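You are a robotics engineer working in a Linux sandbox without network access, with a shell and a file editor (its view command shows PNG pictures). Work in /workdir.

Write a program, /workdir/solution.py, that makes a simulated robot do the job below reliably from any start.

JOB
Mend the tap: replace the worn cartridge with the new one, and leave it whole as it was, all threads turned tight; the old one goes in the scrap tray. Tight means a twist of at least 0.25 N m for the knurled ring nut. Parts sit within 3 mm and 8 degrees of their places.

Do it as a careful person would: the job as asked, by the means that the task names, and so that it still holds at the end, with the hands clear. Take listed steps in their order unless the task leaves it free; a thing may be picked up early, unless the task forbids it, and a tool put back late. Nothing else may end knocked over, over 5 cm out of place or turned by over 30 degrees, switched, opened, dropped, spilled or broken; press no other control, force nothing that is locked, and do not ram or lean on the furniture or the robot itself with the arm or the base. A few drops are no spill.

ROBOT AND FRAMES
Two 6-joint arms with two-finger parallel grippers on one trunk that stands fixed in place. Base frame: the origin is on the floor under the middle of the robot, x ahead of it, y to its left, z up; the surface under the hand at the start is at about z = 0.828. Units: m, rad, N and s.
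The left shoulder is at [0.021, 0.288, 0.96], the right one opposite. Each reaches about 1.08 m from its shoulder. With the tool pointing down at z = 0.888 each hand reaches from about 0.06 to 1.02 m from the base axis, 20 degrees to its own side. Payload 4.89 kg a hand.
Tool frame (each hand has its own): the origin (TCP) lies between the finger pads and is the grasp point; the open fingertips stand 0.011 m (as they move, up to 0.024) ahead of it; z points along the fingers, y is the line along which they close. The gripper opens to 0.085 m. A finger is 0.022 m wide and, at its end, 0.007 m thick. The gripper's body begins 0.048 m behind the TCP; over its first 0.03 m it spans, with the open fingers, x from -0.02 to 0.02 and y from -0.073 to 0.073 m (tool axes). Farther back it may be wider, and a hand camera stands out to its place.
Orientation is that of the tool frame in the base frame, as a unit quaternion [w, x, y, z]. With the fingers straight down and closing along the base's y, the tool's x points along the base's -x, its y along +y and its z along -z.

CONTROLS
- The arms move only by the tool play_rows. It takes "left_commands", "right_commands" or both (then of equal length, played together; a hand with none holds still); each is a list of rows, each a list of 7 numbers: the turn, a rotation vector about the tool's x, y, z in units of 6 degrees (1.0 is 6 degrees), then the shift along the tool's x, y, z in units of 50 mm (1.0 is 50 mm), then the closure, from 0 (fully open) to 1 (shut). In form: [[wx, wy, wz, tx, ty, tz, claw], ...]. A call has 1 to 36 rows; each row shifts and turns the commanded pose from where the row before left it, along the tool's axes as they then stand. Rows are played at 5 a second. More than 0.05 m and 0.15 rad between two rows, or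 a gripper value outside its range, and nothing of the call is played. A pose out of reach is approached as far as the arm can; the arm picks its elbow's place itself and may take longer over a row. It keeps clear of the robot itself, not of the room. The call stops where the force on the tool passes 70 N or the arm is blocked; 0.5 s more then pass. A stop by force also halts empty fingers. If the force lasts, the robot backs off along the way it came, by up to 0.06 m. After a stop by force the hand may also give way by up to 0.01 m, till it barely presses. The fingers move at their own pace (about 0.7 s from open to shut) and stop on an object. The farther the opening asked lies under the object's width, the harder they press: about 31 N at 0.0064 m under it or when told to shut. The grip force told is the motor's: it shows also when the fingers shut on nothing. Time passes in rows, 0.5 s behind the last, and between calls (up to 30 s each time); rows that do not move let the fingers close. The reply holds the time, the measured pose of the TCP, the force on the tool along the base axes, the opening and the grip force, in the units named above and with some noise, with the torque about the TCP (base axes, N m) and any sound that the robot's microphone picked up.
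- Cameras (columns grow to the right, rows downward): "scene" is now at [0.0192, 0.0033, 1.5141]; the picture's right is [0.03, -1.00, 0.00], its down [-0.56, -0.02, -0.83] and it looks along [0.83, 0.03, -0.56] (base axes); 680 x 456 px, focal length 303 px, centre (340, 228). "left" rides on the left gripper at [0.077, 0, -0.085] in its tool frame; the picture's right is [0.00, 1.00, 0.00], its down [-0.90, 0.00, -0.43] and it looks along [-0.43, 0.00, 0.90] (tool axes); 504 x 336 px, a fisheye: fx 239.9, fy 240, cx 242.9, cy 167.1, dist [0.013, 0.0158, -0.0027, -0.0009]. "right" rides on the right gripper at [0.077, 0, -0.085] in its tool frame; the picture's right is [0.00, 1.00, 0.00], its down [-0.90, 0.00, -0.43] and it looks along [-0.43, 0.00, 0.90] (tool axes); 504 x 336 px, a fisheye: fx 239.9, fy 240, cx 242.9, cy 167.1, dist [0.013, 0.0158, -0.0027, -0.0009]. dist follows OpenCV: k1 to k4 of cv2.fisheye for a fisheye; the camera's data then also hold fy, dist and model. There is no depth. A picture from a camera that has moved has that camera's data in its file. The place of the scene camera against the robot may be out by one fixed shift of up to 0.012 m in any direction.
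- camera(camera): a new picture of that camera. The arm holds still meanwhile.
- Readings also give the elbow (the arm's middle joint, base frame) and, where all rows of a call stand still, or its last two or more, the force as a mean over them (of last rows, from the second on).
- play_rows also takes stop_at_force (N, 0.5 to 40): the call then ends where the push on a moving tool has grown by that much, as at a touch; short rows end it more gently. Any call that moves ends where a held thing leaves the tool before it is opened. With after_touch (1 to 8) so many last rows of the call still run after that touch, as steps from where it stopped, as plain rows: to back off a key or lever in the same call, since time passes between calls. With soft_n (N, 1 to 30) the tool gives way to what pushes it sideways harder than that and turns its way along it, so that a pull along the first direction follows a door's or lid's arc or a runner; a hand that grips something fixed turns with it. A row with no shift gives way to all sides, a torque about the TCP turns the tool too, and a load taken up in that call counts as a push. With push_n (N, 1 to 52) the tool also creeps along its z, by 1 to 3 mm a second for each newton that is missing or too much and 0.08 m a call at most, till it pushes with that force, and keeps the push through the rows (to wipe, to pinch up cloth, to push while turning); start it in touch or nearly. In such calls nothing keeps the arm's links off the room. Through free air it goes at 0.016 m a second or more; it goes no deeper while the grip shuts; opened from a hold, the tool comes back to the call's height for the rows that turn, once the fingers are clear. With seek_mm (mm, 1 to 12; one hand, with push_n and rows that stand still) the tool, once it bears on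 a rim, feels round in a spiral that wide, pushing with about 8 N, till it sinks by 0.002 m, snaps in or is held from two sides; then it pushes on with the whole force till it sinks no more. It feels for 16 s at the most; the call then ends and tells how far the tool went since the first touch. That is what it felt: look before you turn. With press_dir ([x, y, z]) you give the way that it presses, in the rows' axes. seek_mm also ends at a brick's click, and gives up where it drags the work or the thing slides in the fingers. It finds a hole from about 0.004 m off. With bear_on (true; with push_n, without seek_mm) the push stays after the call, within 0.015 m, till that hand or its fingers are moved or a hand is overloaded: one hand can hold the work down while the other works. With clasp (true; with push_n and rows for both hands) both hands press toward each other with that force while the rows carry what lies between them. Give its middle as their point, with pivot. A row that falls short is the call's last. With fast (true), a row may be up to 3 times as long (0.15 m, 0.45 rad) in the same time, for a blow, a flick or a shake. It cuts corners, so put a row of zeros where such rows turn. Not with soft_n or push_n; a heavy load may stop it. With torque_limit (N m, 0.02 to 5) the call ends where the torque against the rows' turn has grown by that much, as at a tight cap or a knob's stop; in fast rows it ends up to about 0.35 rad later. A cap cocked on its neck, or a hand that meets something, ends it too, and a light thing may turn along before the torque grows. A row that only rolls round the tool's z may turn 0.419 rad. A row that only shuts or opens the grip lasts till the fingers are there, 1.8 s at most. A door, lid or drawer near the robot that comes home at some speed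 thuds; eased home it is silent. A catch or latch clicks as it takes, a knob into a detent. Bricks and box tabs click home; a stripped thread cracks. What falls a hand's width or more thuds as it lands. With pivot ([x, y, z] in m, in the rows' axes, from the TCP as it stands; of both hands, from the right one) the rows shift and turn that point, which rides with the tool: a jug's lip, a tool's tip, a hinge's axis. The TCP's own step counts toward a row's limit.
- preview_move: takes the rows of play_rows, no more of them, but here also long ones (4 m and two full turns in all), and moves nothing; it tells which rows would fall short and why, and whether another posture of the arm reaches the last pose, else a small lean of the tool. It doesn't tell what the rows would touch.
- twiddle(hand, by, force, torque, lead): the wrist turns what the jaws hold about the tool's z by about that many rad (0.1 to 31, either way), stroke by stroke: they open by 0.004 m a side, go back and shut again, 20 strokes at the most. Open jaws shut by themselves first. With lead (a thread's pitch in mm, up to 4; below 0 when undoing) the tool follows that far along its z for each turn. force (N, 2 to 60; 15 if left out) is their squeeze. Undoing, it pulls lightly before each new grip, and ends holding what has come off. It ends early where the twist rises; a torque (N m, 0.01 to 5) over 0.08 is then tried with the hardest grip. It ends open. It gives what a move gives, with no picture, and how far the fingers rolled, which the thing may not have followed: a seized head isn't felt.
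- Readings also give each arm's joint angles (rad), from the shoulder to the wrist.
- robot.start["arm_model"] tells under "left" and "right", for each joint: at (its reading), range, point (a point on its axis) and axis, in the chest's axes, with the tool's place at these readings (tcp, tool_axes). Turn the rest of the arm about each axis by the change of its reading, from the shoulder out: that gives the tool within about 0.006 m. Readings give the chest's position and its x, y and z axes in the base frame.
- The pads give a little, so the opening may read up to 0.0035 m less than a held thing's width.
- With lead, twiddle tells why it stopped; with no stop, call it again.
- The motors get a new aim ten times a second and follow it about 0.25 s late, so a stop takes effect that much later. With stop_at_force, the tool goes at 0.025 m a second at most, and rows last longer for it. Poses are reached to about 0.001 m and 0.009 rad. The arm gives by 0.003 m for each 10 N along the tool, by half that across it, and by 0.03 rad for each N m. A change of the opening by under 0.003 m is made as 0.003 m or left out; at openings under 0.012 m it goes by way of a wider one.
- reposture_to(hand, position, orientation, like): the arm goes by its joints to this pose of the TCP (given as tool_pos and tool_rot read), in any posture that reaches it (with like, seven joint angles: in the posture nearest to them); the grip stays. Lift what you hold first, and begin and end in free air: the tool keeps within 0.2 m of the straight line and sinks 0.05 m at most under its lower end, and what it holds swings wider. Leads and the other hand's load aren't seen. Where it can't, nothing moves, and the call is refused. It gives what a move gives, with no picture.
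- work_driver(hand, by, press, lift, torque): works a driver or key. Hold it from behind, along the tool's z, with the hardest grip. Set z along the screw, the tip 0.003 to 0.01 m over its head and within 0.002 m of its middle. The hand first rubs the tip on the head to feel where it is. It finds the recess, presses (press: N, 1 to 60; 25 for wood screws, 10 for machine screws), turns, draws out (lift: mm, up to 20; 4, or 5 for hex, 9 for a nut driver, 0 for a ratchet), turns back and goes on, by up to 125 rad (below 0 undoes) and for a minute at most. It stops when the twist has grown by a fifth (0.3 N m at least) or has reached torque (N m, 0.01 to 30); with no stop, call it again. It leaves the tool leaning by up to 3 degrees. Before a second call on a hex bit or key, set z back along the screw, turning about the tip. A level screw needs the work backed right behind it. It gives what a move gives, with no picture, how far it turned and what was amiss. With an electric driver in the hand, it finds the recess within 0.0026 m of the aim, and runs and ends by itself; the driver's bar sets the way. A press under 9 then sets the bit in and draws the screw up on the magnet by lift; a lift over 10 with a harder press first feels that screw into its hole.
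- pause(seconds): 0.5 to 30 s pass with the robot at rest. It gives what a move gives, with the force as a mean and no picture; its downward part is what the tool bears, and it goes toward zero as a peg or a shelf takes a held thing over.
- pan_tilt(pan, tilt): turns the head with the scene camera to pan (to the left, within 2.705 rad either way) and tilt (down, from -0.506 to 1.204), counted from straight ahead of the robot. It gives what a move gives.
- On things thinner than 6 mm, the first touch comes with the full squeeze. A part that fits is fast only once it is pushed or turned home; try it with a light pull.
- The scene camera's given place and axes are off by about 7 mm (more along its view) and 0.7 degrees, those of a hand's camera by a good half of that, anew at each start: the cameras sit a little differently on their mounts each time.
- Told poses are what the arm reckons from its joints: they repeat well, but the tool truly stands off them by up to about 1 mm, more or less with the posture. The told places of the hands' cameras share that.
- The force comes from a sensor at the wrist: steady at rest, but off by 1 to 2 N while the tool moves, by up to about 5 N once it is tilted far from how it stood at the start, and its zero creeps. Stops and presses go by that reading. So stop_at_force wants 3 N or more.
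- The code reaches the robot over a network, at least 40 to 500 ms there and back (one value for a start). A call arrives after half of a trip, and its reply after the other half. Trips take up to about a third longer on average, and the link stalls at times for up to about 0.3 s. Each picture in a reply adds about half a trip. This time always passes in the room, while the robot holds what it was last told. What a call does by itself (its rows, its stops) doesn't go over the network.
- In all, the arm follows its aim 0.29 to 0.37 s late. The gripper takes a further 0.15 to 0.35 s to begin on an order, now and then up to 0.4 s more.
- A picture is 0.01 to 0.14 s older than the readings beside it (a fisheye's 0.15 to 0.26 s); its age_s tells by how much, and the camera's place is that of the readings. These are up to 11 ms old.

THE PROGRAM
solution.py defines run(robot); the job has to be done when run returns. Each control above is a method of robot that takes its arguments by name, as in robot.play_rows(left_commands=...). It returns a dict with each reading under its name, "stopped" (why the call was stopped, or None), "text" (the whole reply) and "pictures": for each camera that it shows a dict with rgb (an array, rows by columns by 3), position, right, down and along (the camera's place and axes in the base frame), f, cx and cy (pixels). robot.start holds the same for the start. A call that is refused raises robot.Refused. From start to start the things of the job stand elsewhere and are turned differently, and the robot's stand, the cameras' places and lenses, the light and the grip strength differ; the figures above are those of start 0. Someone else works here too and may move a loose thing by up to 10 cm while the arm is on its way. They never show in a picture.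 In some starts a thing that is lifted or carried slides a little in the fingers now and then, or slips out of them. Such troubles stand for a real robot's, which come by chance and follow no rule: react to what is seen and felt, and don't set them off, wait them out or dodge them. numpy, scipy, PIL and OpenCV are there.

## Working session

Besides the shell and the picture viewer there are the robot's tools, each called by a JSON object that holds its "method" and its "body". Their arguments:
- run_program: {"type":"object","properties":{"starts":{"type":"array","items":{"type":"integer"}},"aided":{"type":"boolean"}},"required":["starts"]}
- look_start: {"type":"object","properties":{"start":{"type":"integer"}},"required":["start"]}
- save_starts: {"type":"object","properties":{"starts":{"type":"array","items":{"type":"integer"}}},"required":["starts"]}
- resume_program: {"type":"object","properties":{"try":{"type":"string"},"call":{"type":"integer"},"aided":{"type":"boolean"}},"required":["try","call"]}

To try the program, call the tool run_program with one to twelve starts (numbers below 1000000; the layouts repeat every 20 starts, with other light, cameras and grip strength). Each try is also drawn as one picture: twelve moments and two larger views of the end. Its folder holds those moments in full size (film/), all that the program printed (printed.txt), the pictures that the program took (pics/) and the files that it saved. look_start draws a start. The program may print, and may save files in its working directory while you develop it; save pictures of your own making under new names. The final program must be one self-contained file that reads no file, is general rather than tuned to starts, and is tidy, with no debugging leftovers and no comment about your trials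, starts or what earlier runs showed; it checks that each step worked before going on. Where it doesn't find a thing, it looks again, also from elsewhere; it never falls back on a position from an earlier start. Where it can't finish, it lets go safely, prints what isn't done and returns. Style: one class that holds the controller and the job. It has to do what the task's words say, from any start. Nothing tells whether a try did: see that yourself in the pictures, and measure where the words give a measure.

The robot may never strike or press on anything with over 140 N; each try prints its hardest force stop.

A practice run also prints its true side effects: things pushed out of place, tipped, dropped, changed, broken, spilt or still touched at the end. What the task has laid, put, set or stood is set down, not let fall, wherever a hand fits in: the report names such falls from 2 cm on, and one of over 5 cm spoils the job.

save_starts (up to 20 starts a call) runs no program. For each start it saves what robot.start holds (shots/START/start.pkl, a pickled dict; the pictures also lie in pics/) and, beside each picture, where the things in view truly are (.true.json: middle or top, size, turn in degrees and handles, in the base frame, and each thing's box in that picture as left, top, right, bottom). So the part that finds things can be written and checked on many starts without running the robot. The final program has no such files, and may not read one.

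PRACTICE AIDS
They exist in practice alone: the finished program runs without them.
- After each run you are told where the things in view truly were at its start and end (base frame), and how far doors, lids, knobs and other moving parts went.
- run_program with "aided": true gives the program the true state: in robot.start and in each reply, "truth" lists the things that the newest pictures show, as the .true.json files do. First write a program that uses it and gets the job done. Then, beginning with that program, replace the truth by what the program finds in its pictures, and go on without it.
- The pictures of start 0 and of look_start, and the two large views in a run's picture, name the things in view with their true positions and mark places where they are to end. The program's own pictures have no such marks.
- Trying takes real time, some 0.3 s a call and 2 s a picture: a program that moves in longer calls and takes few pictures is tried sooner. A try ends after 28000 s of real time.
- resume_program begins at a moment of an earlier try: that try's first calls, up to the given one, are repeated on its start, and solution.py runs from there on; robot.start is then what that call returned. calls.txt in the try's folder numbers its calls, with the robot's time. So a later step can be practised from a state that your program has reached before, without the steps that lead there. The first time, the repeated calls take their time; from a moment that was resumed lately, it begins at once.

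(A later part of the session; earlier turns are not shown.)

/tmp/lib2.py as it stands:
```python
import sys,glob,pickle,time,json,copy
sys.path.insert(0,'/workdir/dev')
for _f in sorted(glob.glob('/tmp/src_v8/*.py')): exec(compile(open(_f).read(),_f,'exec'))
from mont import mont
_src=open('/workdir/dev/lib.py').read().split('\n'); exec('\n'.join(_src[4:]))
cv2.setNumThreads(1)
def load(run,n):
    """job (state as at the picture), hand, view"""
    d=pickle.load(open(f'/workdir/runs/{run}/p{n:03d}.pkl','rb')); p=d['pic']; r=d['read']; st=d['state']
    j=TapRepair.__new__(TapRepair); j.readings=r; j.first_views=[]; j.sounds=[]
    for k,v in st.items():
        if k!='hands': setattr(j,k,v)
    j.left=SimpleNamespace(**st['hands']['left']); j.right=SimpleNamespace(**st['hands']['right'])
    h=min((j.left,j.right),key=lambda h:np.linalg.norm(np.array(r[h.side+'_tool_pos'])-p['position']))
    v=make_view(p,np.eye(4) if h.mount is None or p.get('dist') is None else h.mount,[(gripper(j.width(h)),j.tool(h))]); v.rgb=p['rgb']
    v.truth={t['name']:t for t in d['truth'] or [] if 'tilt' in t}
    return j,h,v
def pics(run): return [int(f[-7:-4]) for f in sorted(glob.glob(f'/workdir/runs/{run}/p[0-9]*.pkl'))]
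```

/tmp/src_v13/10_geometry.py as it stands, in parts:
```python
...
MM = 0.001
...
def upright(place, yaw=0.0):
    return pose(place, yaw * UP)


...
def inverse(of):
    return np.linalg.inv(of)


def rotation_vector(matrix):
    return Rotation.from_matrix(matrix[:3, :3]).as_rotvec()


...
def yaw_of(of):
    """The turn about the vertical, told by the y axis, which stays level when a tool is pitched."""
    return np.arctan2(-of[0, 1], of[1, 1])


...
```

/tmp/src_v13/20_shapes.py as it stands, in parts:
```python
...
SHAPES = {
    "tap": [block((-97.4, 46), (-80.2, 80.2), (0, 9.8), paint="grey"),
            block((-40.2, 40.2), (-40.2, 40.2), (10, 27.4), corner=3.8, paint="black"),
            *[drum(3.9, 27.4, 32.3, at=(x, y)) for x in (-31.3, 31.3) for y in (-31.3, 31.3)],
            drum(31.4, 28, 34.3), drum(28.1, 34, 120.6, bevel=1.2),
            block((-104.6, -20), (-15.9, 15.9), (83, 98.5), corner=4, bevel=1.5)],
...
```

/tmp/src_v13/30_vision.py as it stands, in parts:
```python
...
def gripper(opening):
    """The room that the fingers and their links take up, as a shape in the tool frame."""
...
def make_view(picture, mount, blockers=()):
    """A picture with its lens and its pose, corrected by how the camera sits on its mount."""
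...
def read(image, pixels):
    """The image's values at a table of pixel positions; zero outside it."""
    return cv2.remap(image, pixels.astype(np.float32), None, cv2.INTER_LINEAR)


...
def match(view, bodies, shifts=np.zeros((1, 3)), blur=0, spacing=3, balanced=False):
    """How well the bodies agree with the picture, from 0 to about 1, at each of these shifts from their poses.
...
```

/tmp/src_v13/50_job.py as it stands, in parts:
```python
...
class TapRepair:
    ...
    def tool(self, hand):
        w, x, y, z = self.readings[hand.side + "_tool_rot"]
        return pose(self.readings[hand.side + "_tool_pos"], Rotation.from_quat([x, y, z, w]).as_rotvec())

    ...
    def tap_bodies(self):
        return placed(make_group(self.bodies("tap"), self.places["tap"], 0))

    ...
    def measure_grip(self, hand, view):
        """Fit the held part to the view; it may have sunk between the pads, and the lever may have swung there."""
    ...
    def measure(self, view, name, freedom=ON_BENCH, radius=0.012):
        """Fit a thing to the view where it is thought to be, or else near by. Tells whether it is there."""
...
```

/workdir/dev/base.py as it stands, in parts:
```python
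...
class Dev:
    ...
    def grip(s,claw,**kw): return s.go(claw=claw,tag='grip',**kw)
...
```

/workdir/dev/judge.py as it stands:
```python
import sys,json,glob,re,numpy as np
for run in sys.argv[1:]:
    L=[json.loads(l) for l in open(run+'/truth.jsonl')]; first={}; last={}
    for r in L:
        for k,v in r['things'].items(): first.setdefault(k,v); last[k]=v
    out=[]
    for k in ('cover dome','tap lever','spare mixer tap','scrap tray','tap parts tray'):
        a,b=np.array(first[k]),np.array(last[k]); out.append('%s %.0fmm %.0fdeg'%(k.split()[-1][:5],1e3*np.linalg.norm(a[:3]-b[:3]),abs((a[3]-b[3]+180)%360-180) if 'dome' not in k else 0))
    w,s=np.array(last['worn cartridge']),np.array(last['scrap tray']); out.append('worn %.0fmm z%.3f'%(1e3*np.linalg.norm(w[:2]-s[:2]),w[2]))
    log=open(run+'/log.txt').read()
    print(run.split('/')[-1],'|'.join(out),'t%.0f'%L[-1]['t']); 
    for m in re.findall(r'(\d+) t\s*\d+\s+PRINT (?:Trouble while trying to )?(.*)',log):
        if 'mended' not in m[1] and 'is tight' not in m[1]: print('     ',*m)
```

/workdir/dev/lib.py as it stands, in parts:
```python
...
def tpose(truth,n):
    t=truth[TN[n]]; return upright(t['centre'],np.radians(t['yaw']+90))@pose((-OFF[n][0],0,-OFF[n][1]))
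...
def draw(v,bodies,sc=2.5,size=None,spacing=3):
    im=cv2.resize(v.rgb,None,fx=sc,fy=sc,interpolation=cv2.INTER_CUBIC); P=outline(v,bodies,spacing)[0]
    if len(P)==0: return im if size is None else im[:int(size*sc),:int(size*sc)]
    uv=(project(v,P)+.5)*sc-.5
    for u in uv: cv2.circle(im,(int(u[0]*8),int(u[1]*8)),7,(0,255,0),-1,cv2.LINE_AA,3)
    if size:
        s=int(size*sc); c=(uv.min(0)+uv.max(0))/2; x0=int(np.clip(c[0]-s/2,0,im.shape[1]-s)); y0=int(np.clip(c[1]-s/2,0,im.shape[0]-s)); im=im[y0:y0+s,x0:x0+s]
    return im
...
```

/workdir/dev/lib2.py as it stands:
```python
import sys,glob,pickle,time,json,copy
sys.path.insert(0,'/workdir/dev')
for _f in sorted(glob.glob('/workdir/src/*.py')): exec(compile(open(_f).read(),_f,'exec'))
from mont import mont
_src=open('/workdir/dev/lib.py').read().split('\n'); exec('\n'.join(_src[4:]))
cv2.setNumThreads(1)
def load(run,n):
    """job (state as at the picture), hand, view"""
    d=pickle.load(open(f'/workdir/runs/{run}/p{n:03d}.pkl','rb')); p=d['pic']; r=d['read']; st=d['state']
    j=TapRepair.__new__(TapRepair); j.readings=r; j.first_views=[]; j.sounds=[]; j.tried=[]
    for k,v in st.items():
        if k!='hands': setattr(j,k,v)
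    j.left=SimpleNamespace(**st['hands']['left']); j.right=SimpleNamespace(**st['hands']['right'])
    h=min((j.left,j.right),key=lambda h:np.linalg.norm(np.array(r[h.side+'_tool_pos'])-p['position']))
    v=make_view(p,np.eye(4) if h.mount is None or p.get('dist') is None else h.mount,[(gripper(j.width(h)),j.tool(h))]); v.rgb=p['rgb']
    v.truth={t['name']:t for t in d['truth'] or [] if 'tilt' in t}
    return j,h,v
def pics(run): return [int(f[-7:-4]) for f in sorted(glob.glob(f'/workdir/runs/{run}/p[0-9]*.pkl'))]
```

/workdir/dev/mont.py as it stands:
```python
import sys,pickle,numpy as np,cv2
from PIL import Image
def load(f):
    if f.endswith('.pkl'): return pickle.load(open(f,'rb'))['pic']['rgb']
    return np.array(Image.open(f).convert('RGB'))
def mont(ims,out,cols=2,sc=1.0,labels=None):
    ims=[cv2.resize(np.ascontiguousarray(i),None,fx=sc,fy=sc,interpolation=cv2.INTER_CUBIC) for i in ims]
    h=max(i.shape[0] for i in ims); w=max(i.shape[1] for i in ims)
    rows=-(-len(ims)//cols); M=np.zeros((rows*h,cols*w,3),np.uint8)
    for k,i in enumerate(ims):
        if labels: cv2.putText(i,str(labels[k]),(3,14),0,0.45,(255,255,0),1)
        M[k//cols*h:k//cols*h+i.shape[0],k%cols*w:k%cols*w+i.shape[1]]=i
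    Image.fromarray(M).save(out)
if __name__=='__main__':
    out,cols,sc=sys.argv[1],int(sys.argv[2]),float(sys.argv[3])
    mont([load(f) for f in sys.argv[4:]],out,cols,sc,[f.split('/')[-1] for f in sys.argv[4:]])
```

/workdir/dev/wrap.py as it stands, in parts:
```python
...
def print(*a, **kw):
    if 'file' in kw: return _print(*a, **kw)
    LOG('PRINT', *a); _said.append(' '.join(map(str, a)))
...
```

```bash
cd /workdir; export OMP_NUM_THREADS=1 OPENBLAS_NUM_THREADS=1; python dev/judge.py runs/050_* | cut -c1-150; cat runs/048_start2019/pics/448_left.json | head -c 900; echo; sed -n 1,60p src/30_vision.py; cat dev/lib.py | head -50
```

```text
050_start1006 dome 0mm 0deg|lever 0mm 1deg|tap 0mm 0deg|tray 0mm 0deg|tray 0mm 0deg|worn 2mm z0.868 t690
050_start2013 dome 0mm 0deg|lever 0mm 0deg|tap 1mm 0deg|tray 0mm 0deg|tray 0mm 0deg|worn 1mm z0.868 t662
050_start2019 dome 1mm 0deg|lever 0mm 0deg|tap 0mm 0deg|tray 0mm 0deg|tray 0mm 0deg|worn 1mm z0.868 t725
050_start244 dome 0mm 0deg|lever 1mm 0deg|tap 0mm 0deg|tray 0mm 0deg|tray 0mm 0deg|worn 4mm z0.868 t1299
      302 press on the lever: the lever slipped out of the fingers
      443 press on the lever: the lever cannot be gripped where it is
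050_start245 dome 0mm 0deg|lever 0mm 0deg|tap 0mm 0deg|tray 0mm 0deg|tray 0mm 0deg|worn 1mm z0.868 t662
050_start246 dome 0mm 0deg|lever 1mm 0deg|tap 0mm 0deg|tray 0mm 0deg|tray 0mm 0deg|worn 1mm z0.868 t683
050_start247 dome 0mm 0deg|lever 0mm 1deg|tap 0mm 0deg|tray 0mm 0deg|tray 0mm 0deg|worn 0mm z0.868 t685
050_start248 dome 0mm 0deg|lever 0mm 1deg|tap 0mm 0deg|tray 0mm 0deg|tray 0mm 0deg|worn 1mm z0.868 t689
050_start249 dome 0mm 0deg|lever 1mm 0deg|tap 0mm 0deg|tray 0mm 0deg|tray 0mm 0deg|worn 1mm z0.868 t687
050_start250 dome 0mm 0deg|lever 1mm 0deg|tap 0mm 0deg|tray 0mm 0deg|tray 0mm 0deg|worn 2mm z0.868 t718
050_start251 dome 0mm 0deg|lever 1mm 1deg|tap 0mm 0deg|tray 0mm 0deg|tray 0mm 0deg|worn 1mm z0.868 t680
050_start252 dome 0mm 0deg|lever 0mm 1deg|tap 0mm 0deg|tray 0mm 0deg|tray 0mm 0deg|worn 1mm z0.868 t661
{"position": [0.6089, 0.0864, 1.1367], "right": [-0.187, 0.9823, -0.0049], "down": [0.8868, 0.1709, 0.4294], "along": [0.4226, 0.0759, -0.9031], "f": 239.9, "cx": 242.9, "cy": 167.1, "fy": 240.0, "dist": [0.013, 0.0158, -0.0027, -0.0009], "model": "fisheye", "age_s": 0.171}

# ---------------------------------------------------------------------------------------------- vision

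def finger_reach(opening):
    """How far the fingertips stand ahead of the TCP at this opening."""
    return np.interp(opening, [0.0, 0.024, 0.049, 0.056, 0.07, 0.085], [0.0243, 0.024, 0.0215, 0.0205, 0.0168, 0.011])


def gripper(opening):
    """The room that the fingers and their links take up, as a shape in the tool frame."""
    def contains(points):
        behind = finger_reach(opening) - points[..., 2]
        side = np.abs(points[..., 1]) - opening / 2
        links = np.maximum(behind - 0.03, 0)
        return ((behind > -0.0007) & (np.abs(points[..., 0]) < 0.012 + np.minimum(links, 0.008))
                & (side > -0.0007) & (side < 0.009 + 2 * links))
    return [SimpleNamespace(contains=contains, low=np.array([-0.02, -0.1, -0.08]), high=np.array([0.02, 0.1, 0.025]))]


def make_view(picture, mount, blockers=()):
    """A picture with its lens and its pose, corrected by how the camera sits on its mount."""
    told = pose(picture["position"])
    told[:3, :3] = Rotation.from_matrix(np.c_[picture["right"], picture["down"], picture["along"]]).as_matrix()
    rgb = np.asarray(picture["rgb"], np.float32)
    return SimpleNamespace(told=told, pose=told @ mount, image=cv2.GaussianBlur(rgb, (0, 0), 0.7), maps={},
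                           focal=np.array([picture["f"], picture.get("fy", picture["f"])]),
                           centre=np.array([picture["cx"], picture["cy"]]), dist=picture.get("dist"),
                           blockers=list(blockers))


def project(view, points):
    seen = (points - view.pose[:3, 3]) @ view.pose[:3, :3]
    if view.dist is None:
        scale = 1 / np.maximum(seen[..., 2], MM)
    else:
        off_axis = np.hypot(seen[..., 0], seen[..., 1]) + 1e-9
        angle = np.arctan2(off_axis, seen[..., 2])
        scale = angle * np.polyval([*view.dist[3::-1], 1], angle ** 2) / off_axis
    return view.centre + view.focal * seen[..., :2] * scale[..., None]


def read(image, pixels):
    """The image's values at a table of pixel positions; zero outside it."""
    return cv2.remap(image, pixels.astype(np.float32), None, cv2.INTER_LINEAR)


def feature_map(view, kind, blur):
    """Per pixel, how well it matches a paint, or (for "edge") the doubled angle of the edge that runs there."""
    if (kind, blur) not in view.maps:
        if blur:
            gain = 1 + blur / 3 if kind == "edge" else 1
            result = gain * cv2.GaussianBlur(feature_map(view, kind, 0), (0, 0), blur)
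        elif kind == "edge":
            gx, gy = (cv2.Sobel(view.image, cv2.CV_32F, *order, scale=1 / 8) for order in ((1, 0), (0, 1)))
            xx, yy, xy = (gx * gx).sum(2), (gy * gy).sum(2), (gx * gy).sum(2)
            result = np.dstack([xx - yy, 2 * xy]) / (xx + yy + 50)[..., None]
        else:
            hue, saturation, value = cv2.split(cv2.cvtColor(view.image / 255, cv2.COLOR_RGB2HSV))
            if kind == "grey":
                margin = np.minimum((0.33 - saturation) / 0.1, (value - 0.1) / 0.08)
import sys,glob,pickle,time,json
sys.path.insert(0,'/workdir/dev')
for _f in sorted(glob.glob('/workdir/src/[123]*.py')): exec(compile(open(_f).read(),_f,'exec'))
from mont import mont
np.set_printoptions(precision=2,suppress=True,linewidth=200)
def q2pose(p,q):
    T=pose(p); T[:3,:3]=Rotation.from_quat([q[1],q[2],q[3],q[0]]).as_matrix(); return T
def loadv(run,name,mount=None,hand=None):
    d=pickle.load(open(f'{run}/{name}.pkl','rb')); p=d['pic']; r=d['read']
    if hand is None: hand=min(('left','right'),key=lambda h:np.linalg.norm(np.array(r[h+'_tool_pos'])-p['position']))
    T=q2pose(r[hand+'_tool_pos'],r[hand+'_tool_rot']); w=r[hand+'_gripper_width']
    v=make_view(p,np.eye(4) if mount is None else mount,[(gripper(w),T)]); v.rgb=p['rgb']; v.tool=T; v.name=name
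    v.truth={t['name']:t for t in d['truth'] or [] if 'tilt' in t}; return v
TN={'tap':'spare mixer tap','lever':'tap lever','dome':'cover dome','nut':'knurled ring nut','new cartridge':'new cartridge','worn cartridge':'worn cartridge','parts tray':'tap parts tray','scrap tray':'scrap tray'}
OFF={'tap':(-.031,.0675),'lever':(-.0325,.0175),'dome':(0,.0155),'nut':(0,.008),'new cartridge':(-.0015,.036),'worn cartridge':(-.0015,.036),'parts tray':(0,.0065),'scrap tray':(0,.015)}
def tpose(truth,n):
    t=truth[TN[n]]; return upright(t['centre'],np.radians(t['yaw']+90))@pose((-OFF[n][0],0,-OFF[n][1]))
def G(bodies,T,free): return SimpleNamespace(bodies=bodies,pose=T,freedom=np.diag(free) if np.ndim(free)==1 else free)
def B(n,z=0): return (SHAPES[n],pose((0,0,z)))
def draw(v,bodies,sc=2.5,size=None,spacing=3):
    im=cv2.resize(v.rgb,None,fx=sc,fy=sc,interpolation=cv2.INTER_CUBIC); P=outline(v,bodies,spacing)[0]
    if len(P)==0: return im if size is None else im[:int(size*sc),:int(size*sc)]
    uv=(project(v,P)+.5)*sc-.5
    for u in uv: cv2.circle(im,(int(u[0]*8),int(u[1]*8)),7,(0,255,0),-1,cv2.LINE_AA,3)
    if size:
        s=int(size*sc); c=(uv.min(0)+uv.max(0))/2; x0=int(np.clip(c[0]-s/2,0,im.shape[1]-s)); y0=int(np.clip(c[1]-s/2,0,im.shape[0]-s)); im=im[y0:y0+s,x0:x0+s]
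    return im
RUNS=sorted(glob.glob('/workdir/runs/013_*'))+['/workdir/runs/009_start0']
PLANAR=[.02,.02,.001,0,0,.2]
```

```bash
cd /workdir; export OMP_NUM_THREADS=1 OPENBLAS_NUM_THREADS=1; cat > dev/y1.py <<'E'
exec(open('/workdir/dev/lib2.py').read())
from PIL import Image
run='050_start2019'
ns=pics(run)
# last picture with the lever in the left hand
for n in ns[::-1]:
    j,h,v=load(run,n)
    if h.holds=='lever': break
print(n, h.grip[:3,3]/MM, np.degrees(yaw_of(h.grip)))
cam=inverse(j.tool(h))@v.told; tap0=j.places['tap'].copy(); ttap=tpose(v.truth,'tap'); print('tap',np.degrees(yaw_of(tap0)),np.degrees(yaw_of(ttap)))
def view(n,w):
    p=json.load(open(f'runs/048_start2019/pics/{n}_left.json')); p['rgb']=np.array(Image.open(f'runs/048_start2019/pics/{n}_left.png').convert('RGB'))
    v=make_view(p,h.mount); T=v.told@inverse(cam); v.blockers=[(gripper(w),T)]; v.tool=T; v.rgb=p['rgb']
    q=Rotation.from_matrix(T[:3,:3]).as_quat(); j.readings=dict(j.readings,left_tool_pos=T[:3,3],left_tool_rot=[q[3],*q[:3]],left_gripper_width=w)
    return v
ims=[]
g0=h.grip.copy()
for n in (448,453):
  for dy in (0,-2,2,-4,4):
    v=view(n,0.0415); j.places['tap']=tap0.copy(); h.grip=g0@upright((0,0,0),np.radians(dy))
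    j.measure_grip(h,v); held=j.tool(h)@h.grip
    v.blockers.append((SHAPES['lever'],held)); j.measure(v,'tap')
    print(n,dy,'tool yaw %.1f'%np.degrees(yaw_of(j.tool(h))),'lever yaw %.1f'%np.degrees(yaw_of(held)),'grip',h.grip[:3,3]/MM,'q %.2f'%match(v,[(SHAPES['lever'],held)])[0],'tap yaw %.1f'%np.degrees(yaw_of(j.places['tap'])),(j.places['tap']-ttap)[:3,3]/MM)
    if dy==0: ims.append(draw(v,j.tap_bodies(),1.5))
cv2.imwrite('view/a.png',np.hstack(ims)[...,::-1])
E
python dev/y1.py; sed -n 295,470p runs/050_start244/log.txt | head -0; grep -n "" runs/050_start244/log.txt | awk -F: '{print $2":"$3":"$4}' | awk '$1>=296 && $1<=490' | grep -v ' \. ' | cut -c1-190
```

```text
322 [ 0.09 -0.11 25.4 ] -0.2611131442377368
tap 10.249606820884441 9.999999999999998
448 0 tool yaw 10.9 lever yaw 11.2 grip [-0.98 -0.34 29.97] q 0.55 tap yaw 10.3 [0.11 0.19 0.5 ]
448 -2 tool yaw 10.9 lever yaw 9.7 grip [ 0.06 -0.2  32.27] q 0.45 tap yaw 10.4 [-0.04  0.2   0.5 ]
448 2 tool yaw 10.9 lever yaw 13.3 grip [ 0.07 -0.22 32.22] q 0.50 tap yaw 10.3 [0.12 0.19 0.5 ]
448 -4 tool yaw 10.9 lever yaw 7.1 grip [ 0.09 -0.11 25.4 ] q 0.07 tap yaw 10.5 [-0.21  0.21  0.5 ]
448 4 tool yaw 10.9 lever yaw 13.5 grip [ 0.08 -0.06 32.22] q 0.51 tap yaw 10.2 [0.16 0.18 0.5 ]
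453 0 tool yaw 9.2 lever yaw 9.1 grip [ 0.16 -0.19 30.37] q 0.54 tap yaw 10.4 [ 0.31 -0.13  0.5 ]
453 -2 tool yaw 9.2 lever yaw 7.8 grip [ 0.23  0.07 38.76] q 0.47 tap yaw 10.4 [ 0.31 -0.12  0.5 ]
453 2 tool yaw 9.2 lever yaw 10.6 grip [ 1.2  -0.25 33.29] q 0.50 tap yaw 10.5 [ 0.24 -0.07  0.5 ]
453 -4 tool yaw 9.2 lever yaw 6.8 grip [-0.8  -0.32 38.95] q 0.45 tap yaw 10.4 [ 0.28 -0.11  0.5 ]
453 4 tool yaw 9.2 lever yaw 11.8 grip [ 1.21 -0.08 32.79] q 0.35 tap yaw 10.5 [ 0.25 -0.05  0.5 ]
296 t618     = measure lever True q0.80 err [-0.2 -0.4  0.5] yaw 0.0 tilt 0.0/0 cpu0::
301 t628     > note_slip left::
302 t631      !! the lever slipped out of the fingers::
302 t631  PRINT Trouble while trying to press on the lever: the lever slipped out of the fingers:
304 t635  > press_on lever::
304 t635   > offer left lever::
304 t635    > recover left lever::
304 t635     > find left lever::
320 t672      = inspect left lever at [534.2 393.  847. ] q0.23 err [ 9.6 36.7  5.9] yaw -71.6 tilt 41.5/0 cpu57::
340 t740      = inspect left lever at [589.7 409.7 848. ] q0.19 err [12.  35.3  6.2] yaw 154.9 tilt 57.5/0 cpu56::
356 t810      = inspect left lever at [589.7 273.7 848. ] q0.25 err [  75.  -185.9   21.1] yaw 74.8 tilt 92.6/0 cpu59::
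376 t882      = inspect left lever at [589.7 233.7 848. ] q0.24 err [ -23.8 -192.    22.3] yaw -21.2 tilt 99.0/0 cpu59::
401 t965      = inspect left lever at [ 541.7 -102.3  848. ] q0.27 err [ -77.2 -521.8    4.2] yaw -117.6 tilt 104.0/0 cpu62::
417 t1031      = inspect left lever at [621.7 273.7 848. ] q0.24 err [  84.1 -184.4   14.5] yaw 64.3 tilt 89.9/0 cpu61::
443 t1103      = inspect left lever at [557.2  70.5 998. ] q0.41 err [  17.  -329.4   99.2] yaw -167.6 tilt 154.6/0 cpu15::
443 t1103     > any_grip left lever::
443 t1103      !! the lever cannot be gripped where it is::
443 t1103  PRINT Trouble while trying to press on the lever: the lever cannot be gripped where it is:
443 t1103  > press_on lever::
443 t1103   > offer left lever::
443 t1103    > recover left lever::
443 t1103     > find left lever::
456 t1141      = inspect left lever at [557.2  70.5 998. ] q0.44 err [  20.6 -337.7  114.8] yaw -161.1 tilt 177.1/0 cpu15::
475 t1197      = inspect left lever at [541.7 393.7 848. ] q0.59 err [0.6 0.5 0.9] yaw 1.0 tilt 4.4/0 cpu41::
475 t1197    > pick_up left lever::
481 t1237     = measure lever True q0.76 err [0.2 0.6 0.5] yaw 0.3 tilt 0.0/0 cpu0::
```

```bash
cd /workdir; export OMP_NUM_THREADS=1 OPENBLAS_NUM_THREADS=1; cat >> dev/y1.py <<'E'
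ims=[]
for n in (448,453):
  for dy in (0,-2):
    v=view(n,0.0415); h.grip=g0@upright((0,0,0),np.radians(dy))
    j.measure_grip(h,v); held=j.tool(h)@h.grip; print(np.degrees(rotation_vector(inverse(g0)@h.grip)))
    ims.append(draw(v,[(SHAPES['lever'],held)],3)[:900,500:1050])
cv2.imwrite('view/a.png',np.hstack(ims)[...,::-1])
E
python dev/y1.py | tail -4; ls runs/050_start244/p*.pkl | tr '\n' ' ' | sed 's/runs.050_start244.//g'
```

```text
[-0.02 -5.73  0.08]
[ 0.01 -0.01 -1.46]
[ 0.01  0.01 -0.37]
[ 0.01 -0.   -1.67]
p001.pkl p006.pkl p009.pkl p012.pkl p015.pkl p018.pkl p021.pkl p024.pkl p027.pkl p032.pkl p035.pkl p038.pkl p041.pkl p044.pkl p047.pkl p050.pkl p053.pkl p057.pkl p070.pkl p078.pkl p085.pkl p097.pkl p105.pkl p111.pkl p143.pkl p151.pkl p159.pkl p171.pkl p179.pkl p188.pkl p193.pkl p204.pkl p210.pkl p216.pkl p228.pkl p262.pkl p269.pkl p281.pkl p290.pkl p296.pkl p310.pkl p315.pkl p320.pkl p325.pkl p330.pkl p335.pkl p340.pkl p346.pkl p351.pkl p356.pkl p361.pkl p366.pkl p371.pkl p376.pkl p382.pkl p386.pkl p391.pkl p396.pkl p401.pkl p407.pkl p412.pkl p417.pkl p422.pkl p426.pkl p430.pkl p435.pkl p439.pkl p443.pkl p448.pkl p452.pkl p456.pkl p460.pkl p465.pkl p470.pkl p475.pkl p481.pkl p492.pkl p502.pkl p508.pkl 
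```

View /workdir/view/a.png

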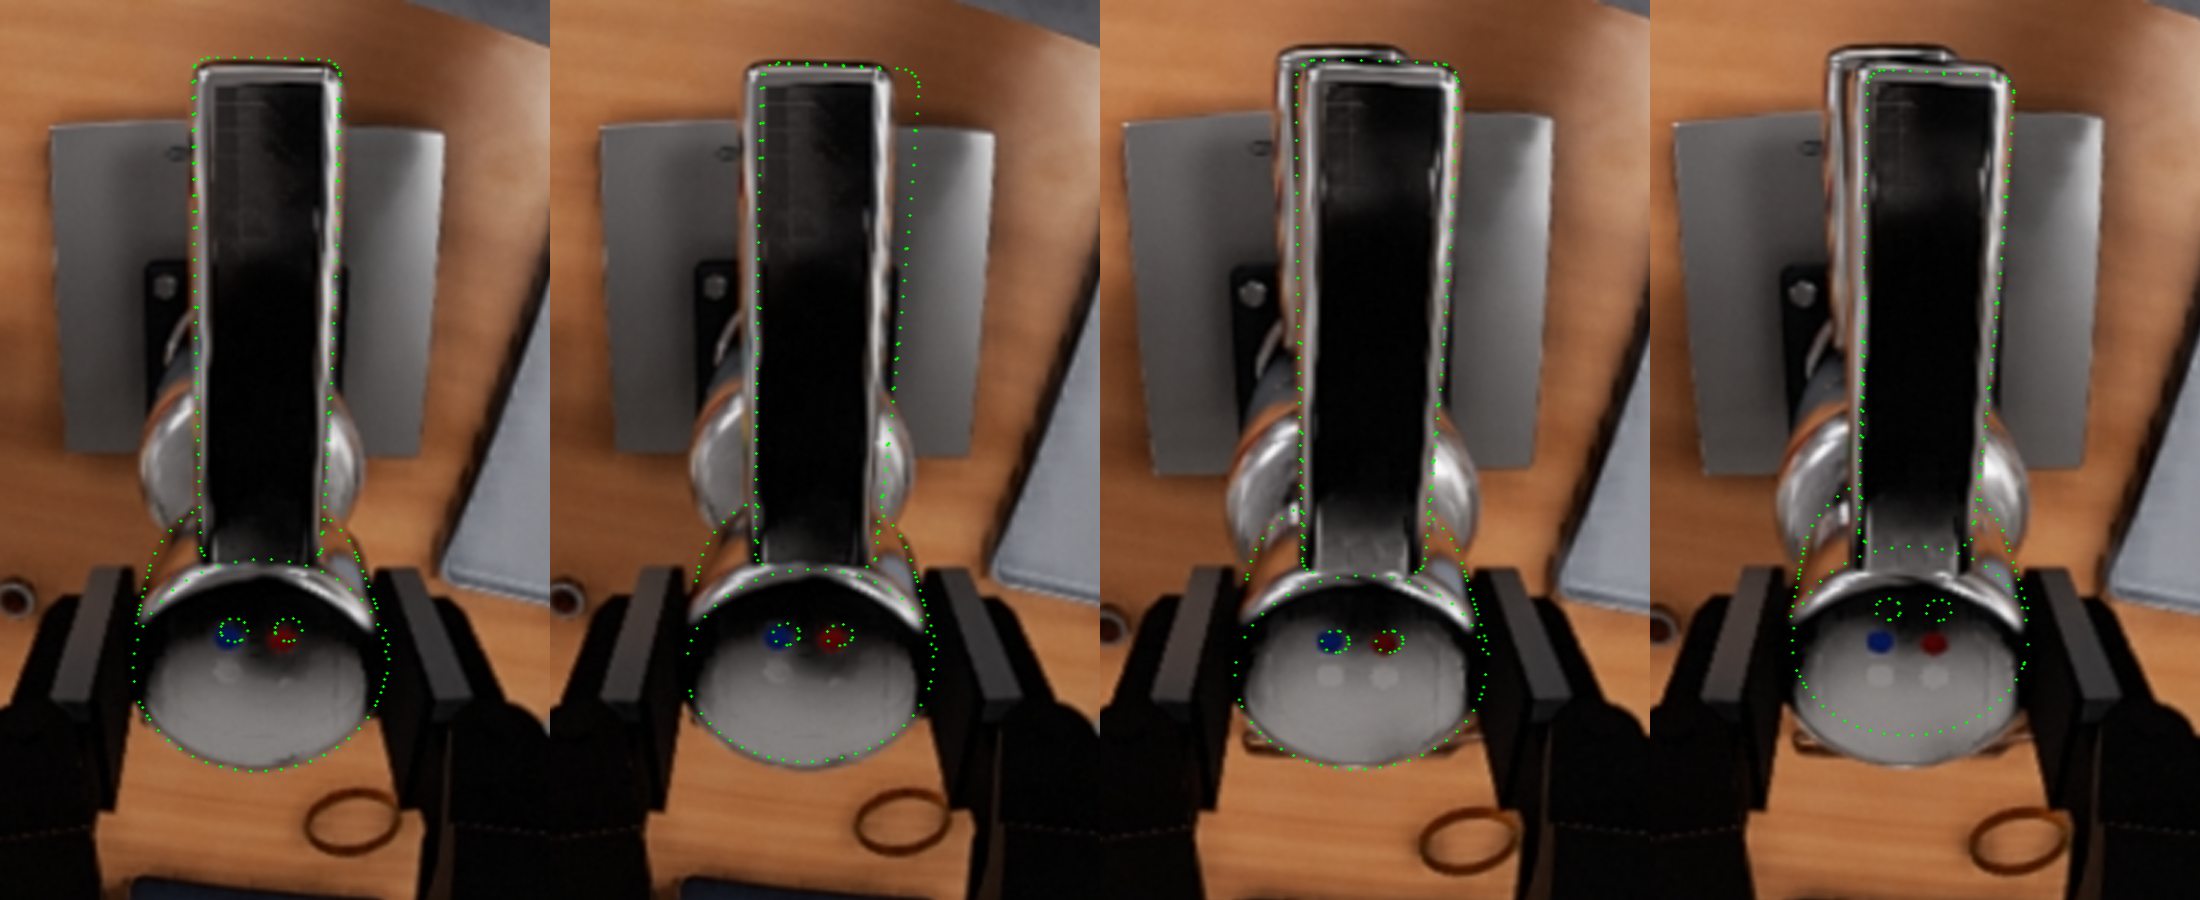

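```bash
cd /workdir; export OMP_NUM_THREADS=1 OPENBLAS_NUM_THREADS=1; cat dev/i1.py; sed -n 150,269p src/30_vision.py; cat > dev/y2.py <<'E'
exec(open('/workdir/dev/lib2.py').read())
ims=[]
for n in (310,315,320,465,470,475):
    j,h,v=load('050_start244',n)
    ims.append(draw(v,[(SHAPES['lever'],tpose(v.truth,'lever'))],1.3,spacing=6))
cv2.imwrite('view/a.png',np.vstack([np.hstack(ims[:3]),np.hstack(ims[3:])])[...,::-1])
E
python dev/y2.py
```

```text
exec(open('/workdir/dev/lib2.py').read())
import re
_TN={'lever':'tap lever','dome':'cover dome','nut':'knurled ring nut','new cartridge':'new cartridge','worn cartridge':'worn cartridge'}
_OFF={'lever':(-.0325,.0175),'dome':(0,.0155),'nut':(0,.008),'new cartridge':(-.0015,.036),'worn cartridge':(-.0015,.036)}
pat=sys.argv[1]
for run in sys.argv[2:]:
    run=run.replace('runs/',''); P=pics(run); prev=0
    for l in open(f'/workdir/runs/{run}/log.txt'):
        m=re.match(r'\s*(\d+) t.*= inspect (left|right) (.*) at \[(.*?)\] q(-?[\d.]+)',l)
        if not m: continue
        n=int(m[1]); name=m[3]; point=np.array(m[4].split(),float)*MM
        ns=[p for p in P if max(prev,n-14)<p<=n][-3:]; prev=n
        if not re.search(pat,name): continue
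        L=[load(run,k) for k in ns]; L=[x for x in L if x[0].width(x[1])>.08 and x[1].side==m[2] and x[0].tool(x[1])[2,2]>-.97]
        if len(L)<2: continue
        j,h,_=L[-1]; vs=[x[2] for x in L]; truth=vs[-1].truth.get(_TN[name]); q=list(vs)
        j.travel=j.set_opening=j.move=j.raised=lambda *a,**k:None; j.choose=lambda *a:(1 if q else None); j.look=lambda h:q.pop(0)
        t=time.time(); s,w=j.inspect(h,name,point)
        c=carry(w,np.array([_OFF[name][0],0,_OFF[name][1]])); e=np.linalg.norm(c-truth['centre'])/MM if truth else -1
        print(run,n,name,'tap' if point[2]>.92 else '   ','old',m[5],'new %.2f'%s,'TRUE ' if 0<=e<8 else 'false','e%.0f tilt %.0f/%s'%(e,np.degrees(tilt_of(w)),truth and truth['tilt']),len(vs),'%.0fs'%(time.time()-t),flush=True)
    if len(points) * spacing < 40:
        return np.zeros(len(shifts))
    nx, ny = edge_normals(view, points, directions).T
    doubled = np.c_[nx * nx - ny * ny, 2 * nx * ny]
    weights = 1 / np.sum(np.maximum(doubled @ doubled.T, 0) ** 2, 1) if balanced else None
    field = read(feature_map(view, "edge", blur), project(view, points + shifts[:, None]))
    score = np.average(np.einsum("snk,nk->sn", field, doubled), 1, weights) * min(2 * share, 1)
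    paints = [read(feature_map(view, paint, blur / 2), project(view, spots + shifts[:, None])).mean(1)
              for paint, spots in painted(view, bodies)]
    return score * (0.4 + 0.6 * np.mean(paints, 0)) if paints else score


def edge_offsets(view, pixels, normals, reach):
    """How far along each normal the picture's likeliest edge lies, and a weight that tells how clear it is."""
    steps = np.arange(-reach - 1.5, reach + 1.6, 0.5)
    line = pixels[:, None] + steps[:, None] * normals[:, None]
    profile = sum(read(view.image, line + side * normals[:, None, ::-1] * [1, -1]) for side in (-1, 0, 1)) / 3
    slope = np.linalg.norm(profile[:, 2:] - profile[:, :-2], axis=2)
    low, mid, high, steps = slope[:, :-2], slope[:, 1:-1], slope[:, 2:], steps[2:-2]
    clearness = (mid >= low) * (mid > high) * mid ** 2 / (mid ** 2 + 100)
    best = np.argmax(clearness * np.exp(-(steps / reach) ** 2), 1)
    low, mid, high, clearness = (table[np.arange(len(best)), best] for table in (low, mid, high, clearness))
    return steps[best] + 0.25 * (high - low) / np.maximum(2 * mid - low - high, 1e-6) * (clearness > 0), clearness


def fit(views, groups, mount_freedom=0.0, reaches=(4, 3, 2, 2, 1.5, 1.5)):
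    """Move each group's pose, and the camera's mount if that is free, till the edges lie on those in the views.

    A group has bodies (shape, pose within the group), a pose, and a freedom: the matrix whose columns are the
    shifts and turns (base axes) that the pose may take, each as long as it is uncertain.
    """
    count = 6 * len(groups) + 6
    total = np.zeros(count)
    mount_freedom = np.eye(6) * mount_freedom
    for reach in reaches:
        tables, offsets, weights = [], [], []
        for view in views:
            for k, group in enumerate(groups):
                points, directions, _ = outline(view, placed(group))
                if len(points) == 0:
                    continue
                pixels, normals = project(view, points), edge_normals(view, points, directions)
                slope = np.stack([np.sum((project(view, points + 1e-5 * axis) - pixels) * normals, 1) / 1e-5
                                  for axis in np.eye(3)], 1)
                table = np.zeros((len(points), count))
                table[:, 6 * k:6 * k + 6] = np.c_[slope, np.cross(points - group.pose[:3, 3], slope)] @ group.freedom
                table[:, -6:] = -np.c_[slope @ view.pose[:3, :3],
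                                       np.cross(points - view.pose[:3, 3], slope) @ view.pose[:3, :3]] @ mount_freedom
                offset, weight = edge_offsets(view, pixels, normals, reach)
                tables.append(table), offsets.append(offset), weights.append(weight)
        if not tables:
            return
        table, offset, weight = np.vstack(tables), np.concatenate(offsets), np.concatenate(weights)
        step = np.zeros(count)
        for _ in range(5):
            trusted = table.T * weight / (1 + ((offset - table @ step) / (0.35 * reach)) ** 2)
            step = np.linalg.solve(trusted @ table + np.eye(count), trusted @ offset - total)
        total += step
        for group, part in zip(groups, step.reshape(-1, 6)):
            change = group.freedom @ part
            group.pose = pose(group.pose[:3, 3] + change[:3], change[3:]) @ shifted(group.pose, -group.pose[:3, 3])
        change = mount_freedom @ step[-6:]
        for view in views:
            view.pose = view.pose @ pose(change[:3], change[3:])


def placed(group):
    return [(shape, group.pose @ within) for shape, within in group.bodies]


def make_group(bodies, where, freedom):
    return SimpleNamespace(bodies=bodies, pose=where, freedom=np.eye(6) * freedom)


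def search(view, bodies, guess, span, radius, freedom):
    """The best match of the bodies within a yaw span and a level radius of the guessed pose, and its pose."""
    size = max(np.linalg.norm(carry(within, part.samples[:, 0])[:, :2], axis=1).max()
               for shape, within in bodies for part in shape)
    pixel = np.linalg.norm(guess[:3, 3] - view.pose[:3, 3]) / view.focal[0]
    step = min(np.clip(size / 7, 2 * pixel, 5 * pixel), max(radius / 2, 2 * pixel))
    turn, tile = 1.3 * step / size, 120 * pixel
    tiles = [shift for shift in grid(max(radius - tile / 2, 0), tile) if np.linalg.norm(shift) < radius + tile / 2]
    trials = [shifted(spun(guess, angle), shift) for shift in tiles
              for angle in turn * np.arange(-round(span / turn), round(span / turn) + 1)]
    shifts, unblocked = grid(min(radius, tile / 2), step), SimpleNamespace(**vars(view) | {"blockers": []})
    for keep in (10, 5, 2):
        scored = []
        for where in trials:
            scores = match(unblocked if shifts.max() > 0.03 else view, placed(make_group(bodies, where, 0)),
                           shifts, round(step / pixel) * 0.6, 4)
            scores[np.linalg.norm(where[:3, 3] + shifts - guess[:3, 3], axis=1) > radius + 2 * step] = -1
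            scored.append((scores.max(), shifted(where, shifts[scores.argmax()])))
        best = [where for _, where in sorted(scored, key=first, reverse=True)[:keep]]
        if step < 2.5 * pixel and keep < 10:
            break
        step, turn = max(step / 2, pixel), turn / 2
        shifts = grid(2 * step, step)
        trials = [spun(where, angle) for where in best for angle in ((-turn, 0, turn) if span else (0,))]
    groups = [make_group(bodies, where, freedom) for where in best[:2]]
    for group in groups:
        fit([view], [group])
    return max(((match(view, placed(group))[0], group.pose) for group in groups), key=first)


def locate(views, shape, trials, shifts):
    """The best matches in all views of a shape that is free to lie anyhow near the trial poses, with their poses."""
    def matches(where, **options):
        return np.sort([match(view, [(shape, where)], **options) for view in views], 0)

    scored = []
    for where in trials:
        scores = matches(where, shifts=shifts, blur=4, spacing=6).mean(0)
        scored.append((scores.max(), shifted(where, shifts[scores.argmax()])))
    results = []
    for _, where in sorted(scored, key=first, reverse=True)[:10]:
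        group = make_group([(shape, np.eye(4))], where, [0.005] * 3 + [0.1] * 3)
        fit(views, [group], reaches=(8, 6, 5, 4, 3, 2, 2, 1.5))
        scores = matches(group.pose, balanced=True)
        results.append((np.minimum(scores, scores[-2] + 0.1).mean(), group.pose))   # one view alone counts for little
    return results
```

View /workdir/view/a.png

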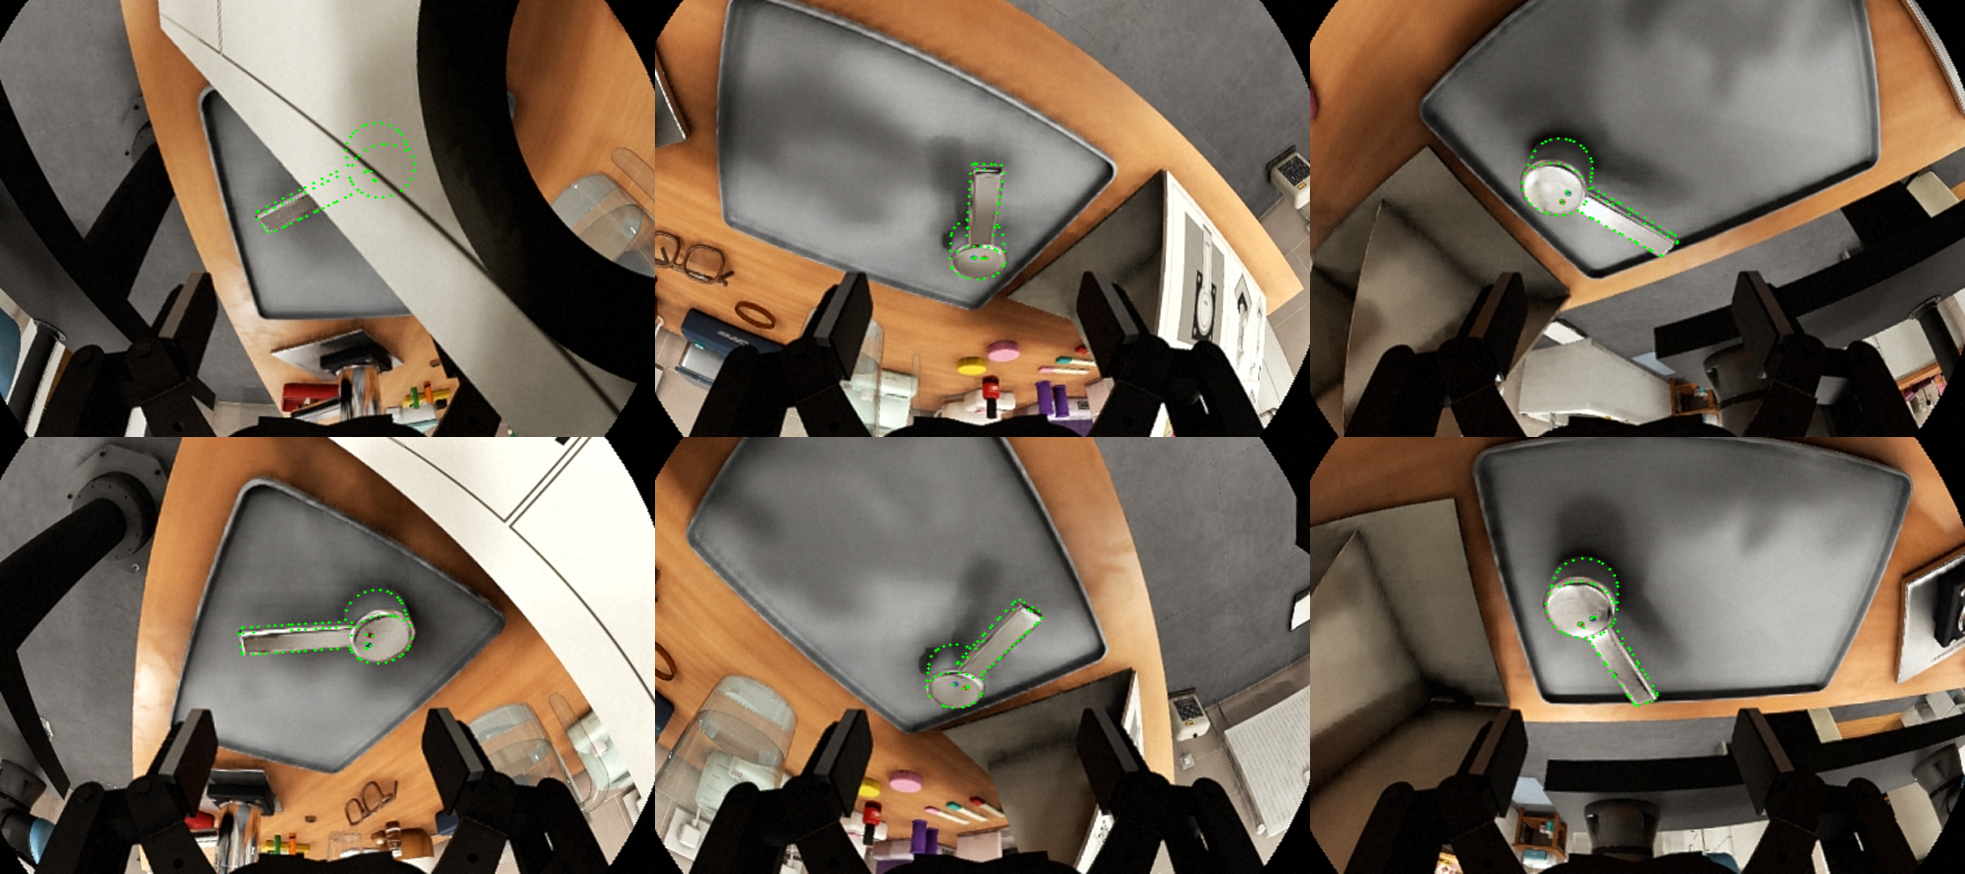

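```bash
cd /workdir; export OMP_NUM_THREADS=1 OPENBLAS_NUM_THREADS=1; python - <<'E'
import json,glob,numpy as np
for s in range(20):
    T={}
    for f in glob.glob(f'shots/{s}/**/*.true.json',recursive=True):
        d=json.load(open(f)); d=d if isinstance(d,list) else d.get('things',d)
        for t in d:
            if 'centre' in t: T[t['name']]=t
    l=T.get('mixer tap leaflet'); p=T.get('tap parts tray')
    print(s, l and {k:v for k,v in l.items() if k in('centre','size','yaw','tilt')}, p and (p['centre'],p['yaw'],p['size']))
E
cat src/40_arm.py; grep -n "leaflet" -r dev/*.py | head; grep -n "" runs/050_start244/log.txt | sed 's/^[0-9]*://' | awk '$1>=304 && $1<=321' | cut -c1-170
```

```text
0 None None
1 None None
2 None ([0.663, 0.31, 0.834], -90.0, [0.26, 0.2, 0.013])
3 None ([0.614, 0.39, 0.834], -90.0, [0.26, 0.2, 0.013])
4 {'centre': [0.561, 0.709, 0.961], 'size': [0.42, 0.193, 0.265], 'yaw': -96.0, 'tilt': 0} ([0.564, 0.34, 0.834], -90.0, [0.26, 0.2, 0.013])
5 None ([0.564, 0.279, 0.834], -92.0, [0.26, 0.2, 0.013])
6 None ([0.598, 0.327, 0.834], -87.0, [0.26, 0.2, 0.013])
7 None ([0.51, 0.276, 0.834], -96.0, [0.26, 0.2, 0.013])
8 None None
9 None None
10 None None
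11 None ([0.512, 0.208, 0.834], -94.0, [0.26, 0.2, 0.013])
12 None None
13 None None
14 None ([0.62, 0.225, 0.834], -93.0, [0.26, 0.2, 0.013])
15 None ([0.58, 0.337, 0.834], -91.0, [0.26, 0.2, 0.013])
16 None ([0.552, 0.281, 0.834], -92.0, [0.26, 0.2, 0.013])
17 None ([0.598, 0.247, 0.834], -92.0, [0.26, 0.2, 0.013])
18 None ([0.7, 0.343, 0.834], -95.0, [0.26, 0.2, 0.013])
19 None None

# ---------------------------------------------------------------------------------------------- arm

def arm_pose(model, joints):
    """The tool's pose in the chest's axes at these joint angles, and its Jacobian."""
    total, axes, points = np.eye(4), [], []
    for angle, at, point, axis in zip(joints, model["at"], np.array(model["point"]), np.array(model["axis"])):
        axes.append(total[:3, :3] @ axis)
        points.append(carry(total, point))
        turn = pose(turn=axis * (angle - at))
        total = total @ shifted(turn, point - carry(turn, point))
    tool = pose(model["tcp"])
    tool[:3, :3] = Rotation.from_matrix(np.transpose(model["tool_axes"])).as_matrix()
    tool = total @ tool
    return tool, np.c_[np.cross(axes, tool[:3, 3] - points), axes].T


def arm_joints(model, target, joints):
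    """Joint angles near the given ones that put the tool at the target (chest's axes), and what is left over."""
    joints = np.array(joints, float)
    for _ in range(25):
        tool, jacobian = arm_pose(model, joints)
        error = np.r_[target[:3, 3] - tool[:3, 3], rotation_vector(target @ inverse(tool))]
        if np.linalg.norm(error) < 1e-4:
            break
        step = jacobian.T @ np.linalg.solve(jacobian @ jacobian.T + 1e-4 * np.eye(6), error)
        joints += step / max(1, np.abs(step[:6]).max() / 0.4)
        joints[3] = max(joints[3], 0.05)
    return joints, np.linalg.norm(error)


def hand_points(opening):
    """Points all over the fingers, their links, the gripper's body, the camera and the wrist, in the tool frame."""
    reach, half = finger_reach(opening), opening / 2
    side = np.vstack([lattice((-0.011, half, reach - 0.035), (0.011, half + 0.008, reach), 0.005),
                      lattice((-0.018, half, reach - 0.05), (0.018, half + 0.02, reach - 0.035), 0.009),
                      lattice((-0.02, 0.02, -0.078), (0.02, min(half + 0.04, 0.073), reach - 0.05), 0.012)])
    return np.vstack([side, side * [1, -1, 1], lattice((-0.04, -0.045, -0.16), (0.04, 0.045, -0.078), 0.015),
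                      lattice((0.04, -0.025, -0.115), (0.097, 0.025, -0.07), 0.012),
                      lattice((-0.06, -0.06, -0.31), (0.06, 0.06, -0.17), 0.02)])

304 t635  . l 2 stop_a=18 at [563.2 407.5 947.9] F [ 0.   0.8 -0.5] Tz 0.02 w16.0  
304 t635  > press_on lever
304 t635   > offer left lever
304 t635    > recover left lever
304 t635     > find left lever
306 t638       . l 3 at [ 563.4  407.5 1052.8] F [-0.2  0.6  0. ] Tz 0.01 w85.2  
307 t642       . l 15 at [ 535.6  422.4 1051.6] F [0.2 0.6 0.1] Tz 0.04 w85.2  
308 t647       . l 3 stop_a=6 at [534.7 423.5 952.7] F [-0.1  0.9  0.6] Tz 0.02 w85.2 the force on the tool changed by a 
311 t650       . l 3 at [ 534.6  423.1 1051.4] F [-0.1  0.4 -0.3] Tz 0.05 w85.2  
312 t654       . l 16 at [ 509.2  378.7 1052.5] F [ 0.3  0.8 -0.3] Tz -0.01 w85.2  
313 t659       . l 3 stop_a=6 at [507.5 378.8 942.2] F [0.  1.1 0.3] Tz 0.0 w85.2  
316 t662       . l 3 at [ 507.6  378.8 1052.5] F [-0.4  1.  -0.8] Tz -0.01 w85.2  
317 t666       . l 15 at [ 558.9  378.3 1051. ] F [-0.2  0.   0.4] Tz -0.02 w85.2  
318 t671       . l 3 stop_a=6 at [560.  377.7 943.1] F [0.2 0.2 0.9] Tz 0.02 w85.2  
320 t672      = inspect left lever at [534.2 393.  847. ] q0.23 err [ 9.6 36.7  5.9] yaw -71.6 tilt 41.5/0 cpu57
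```

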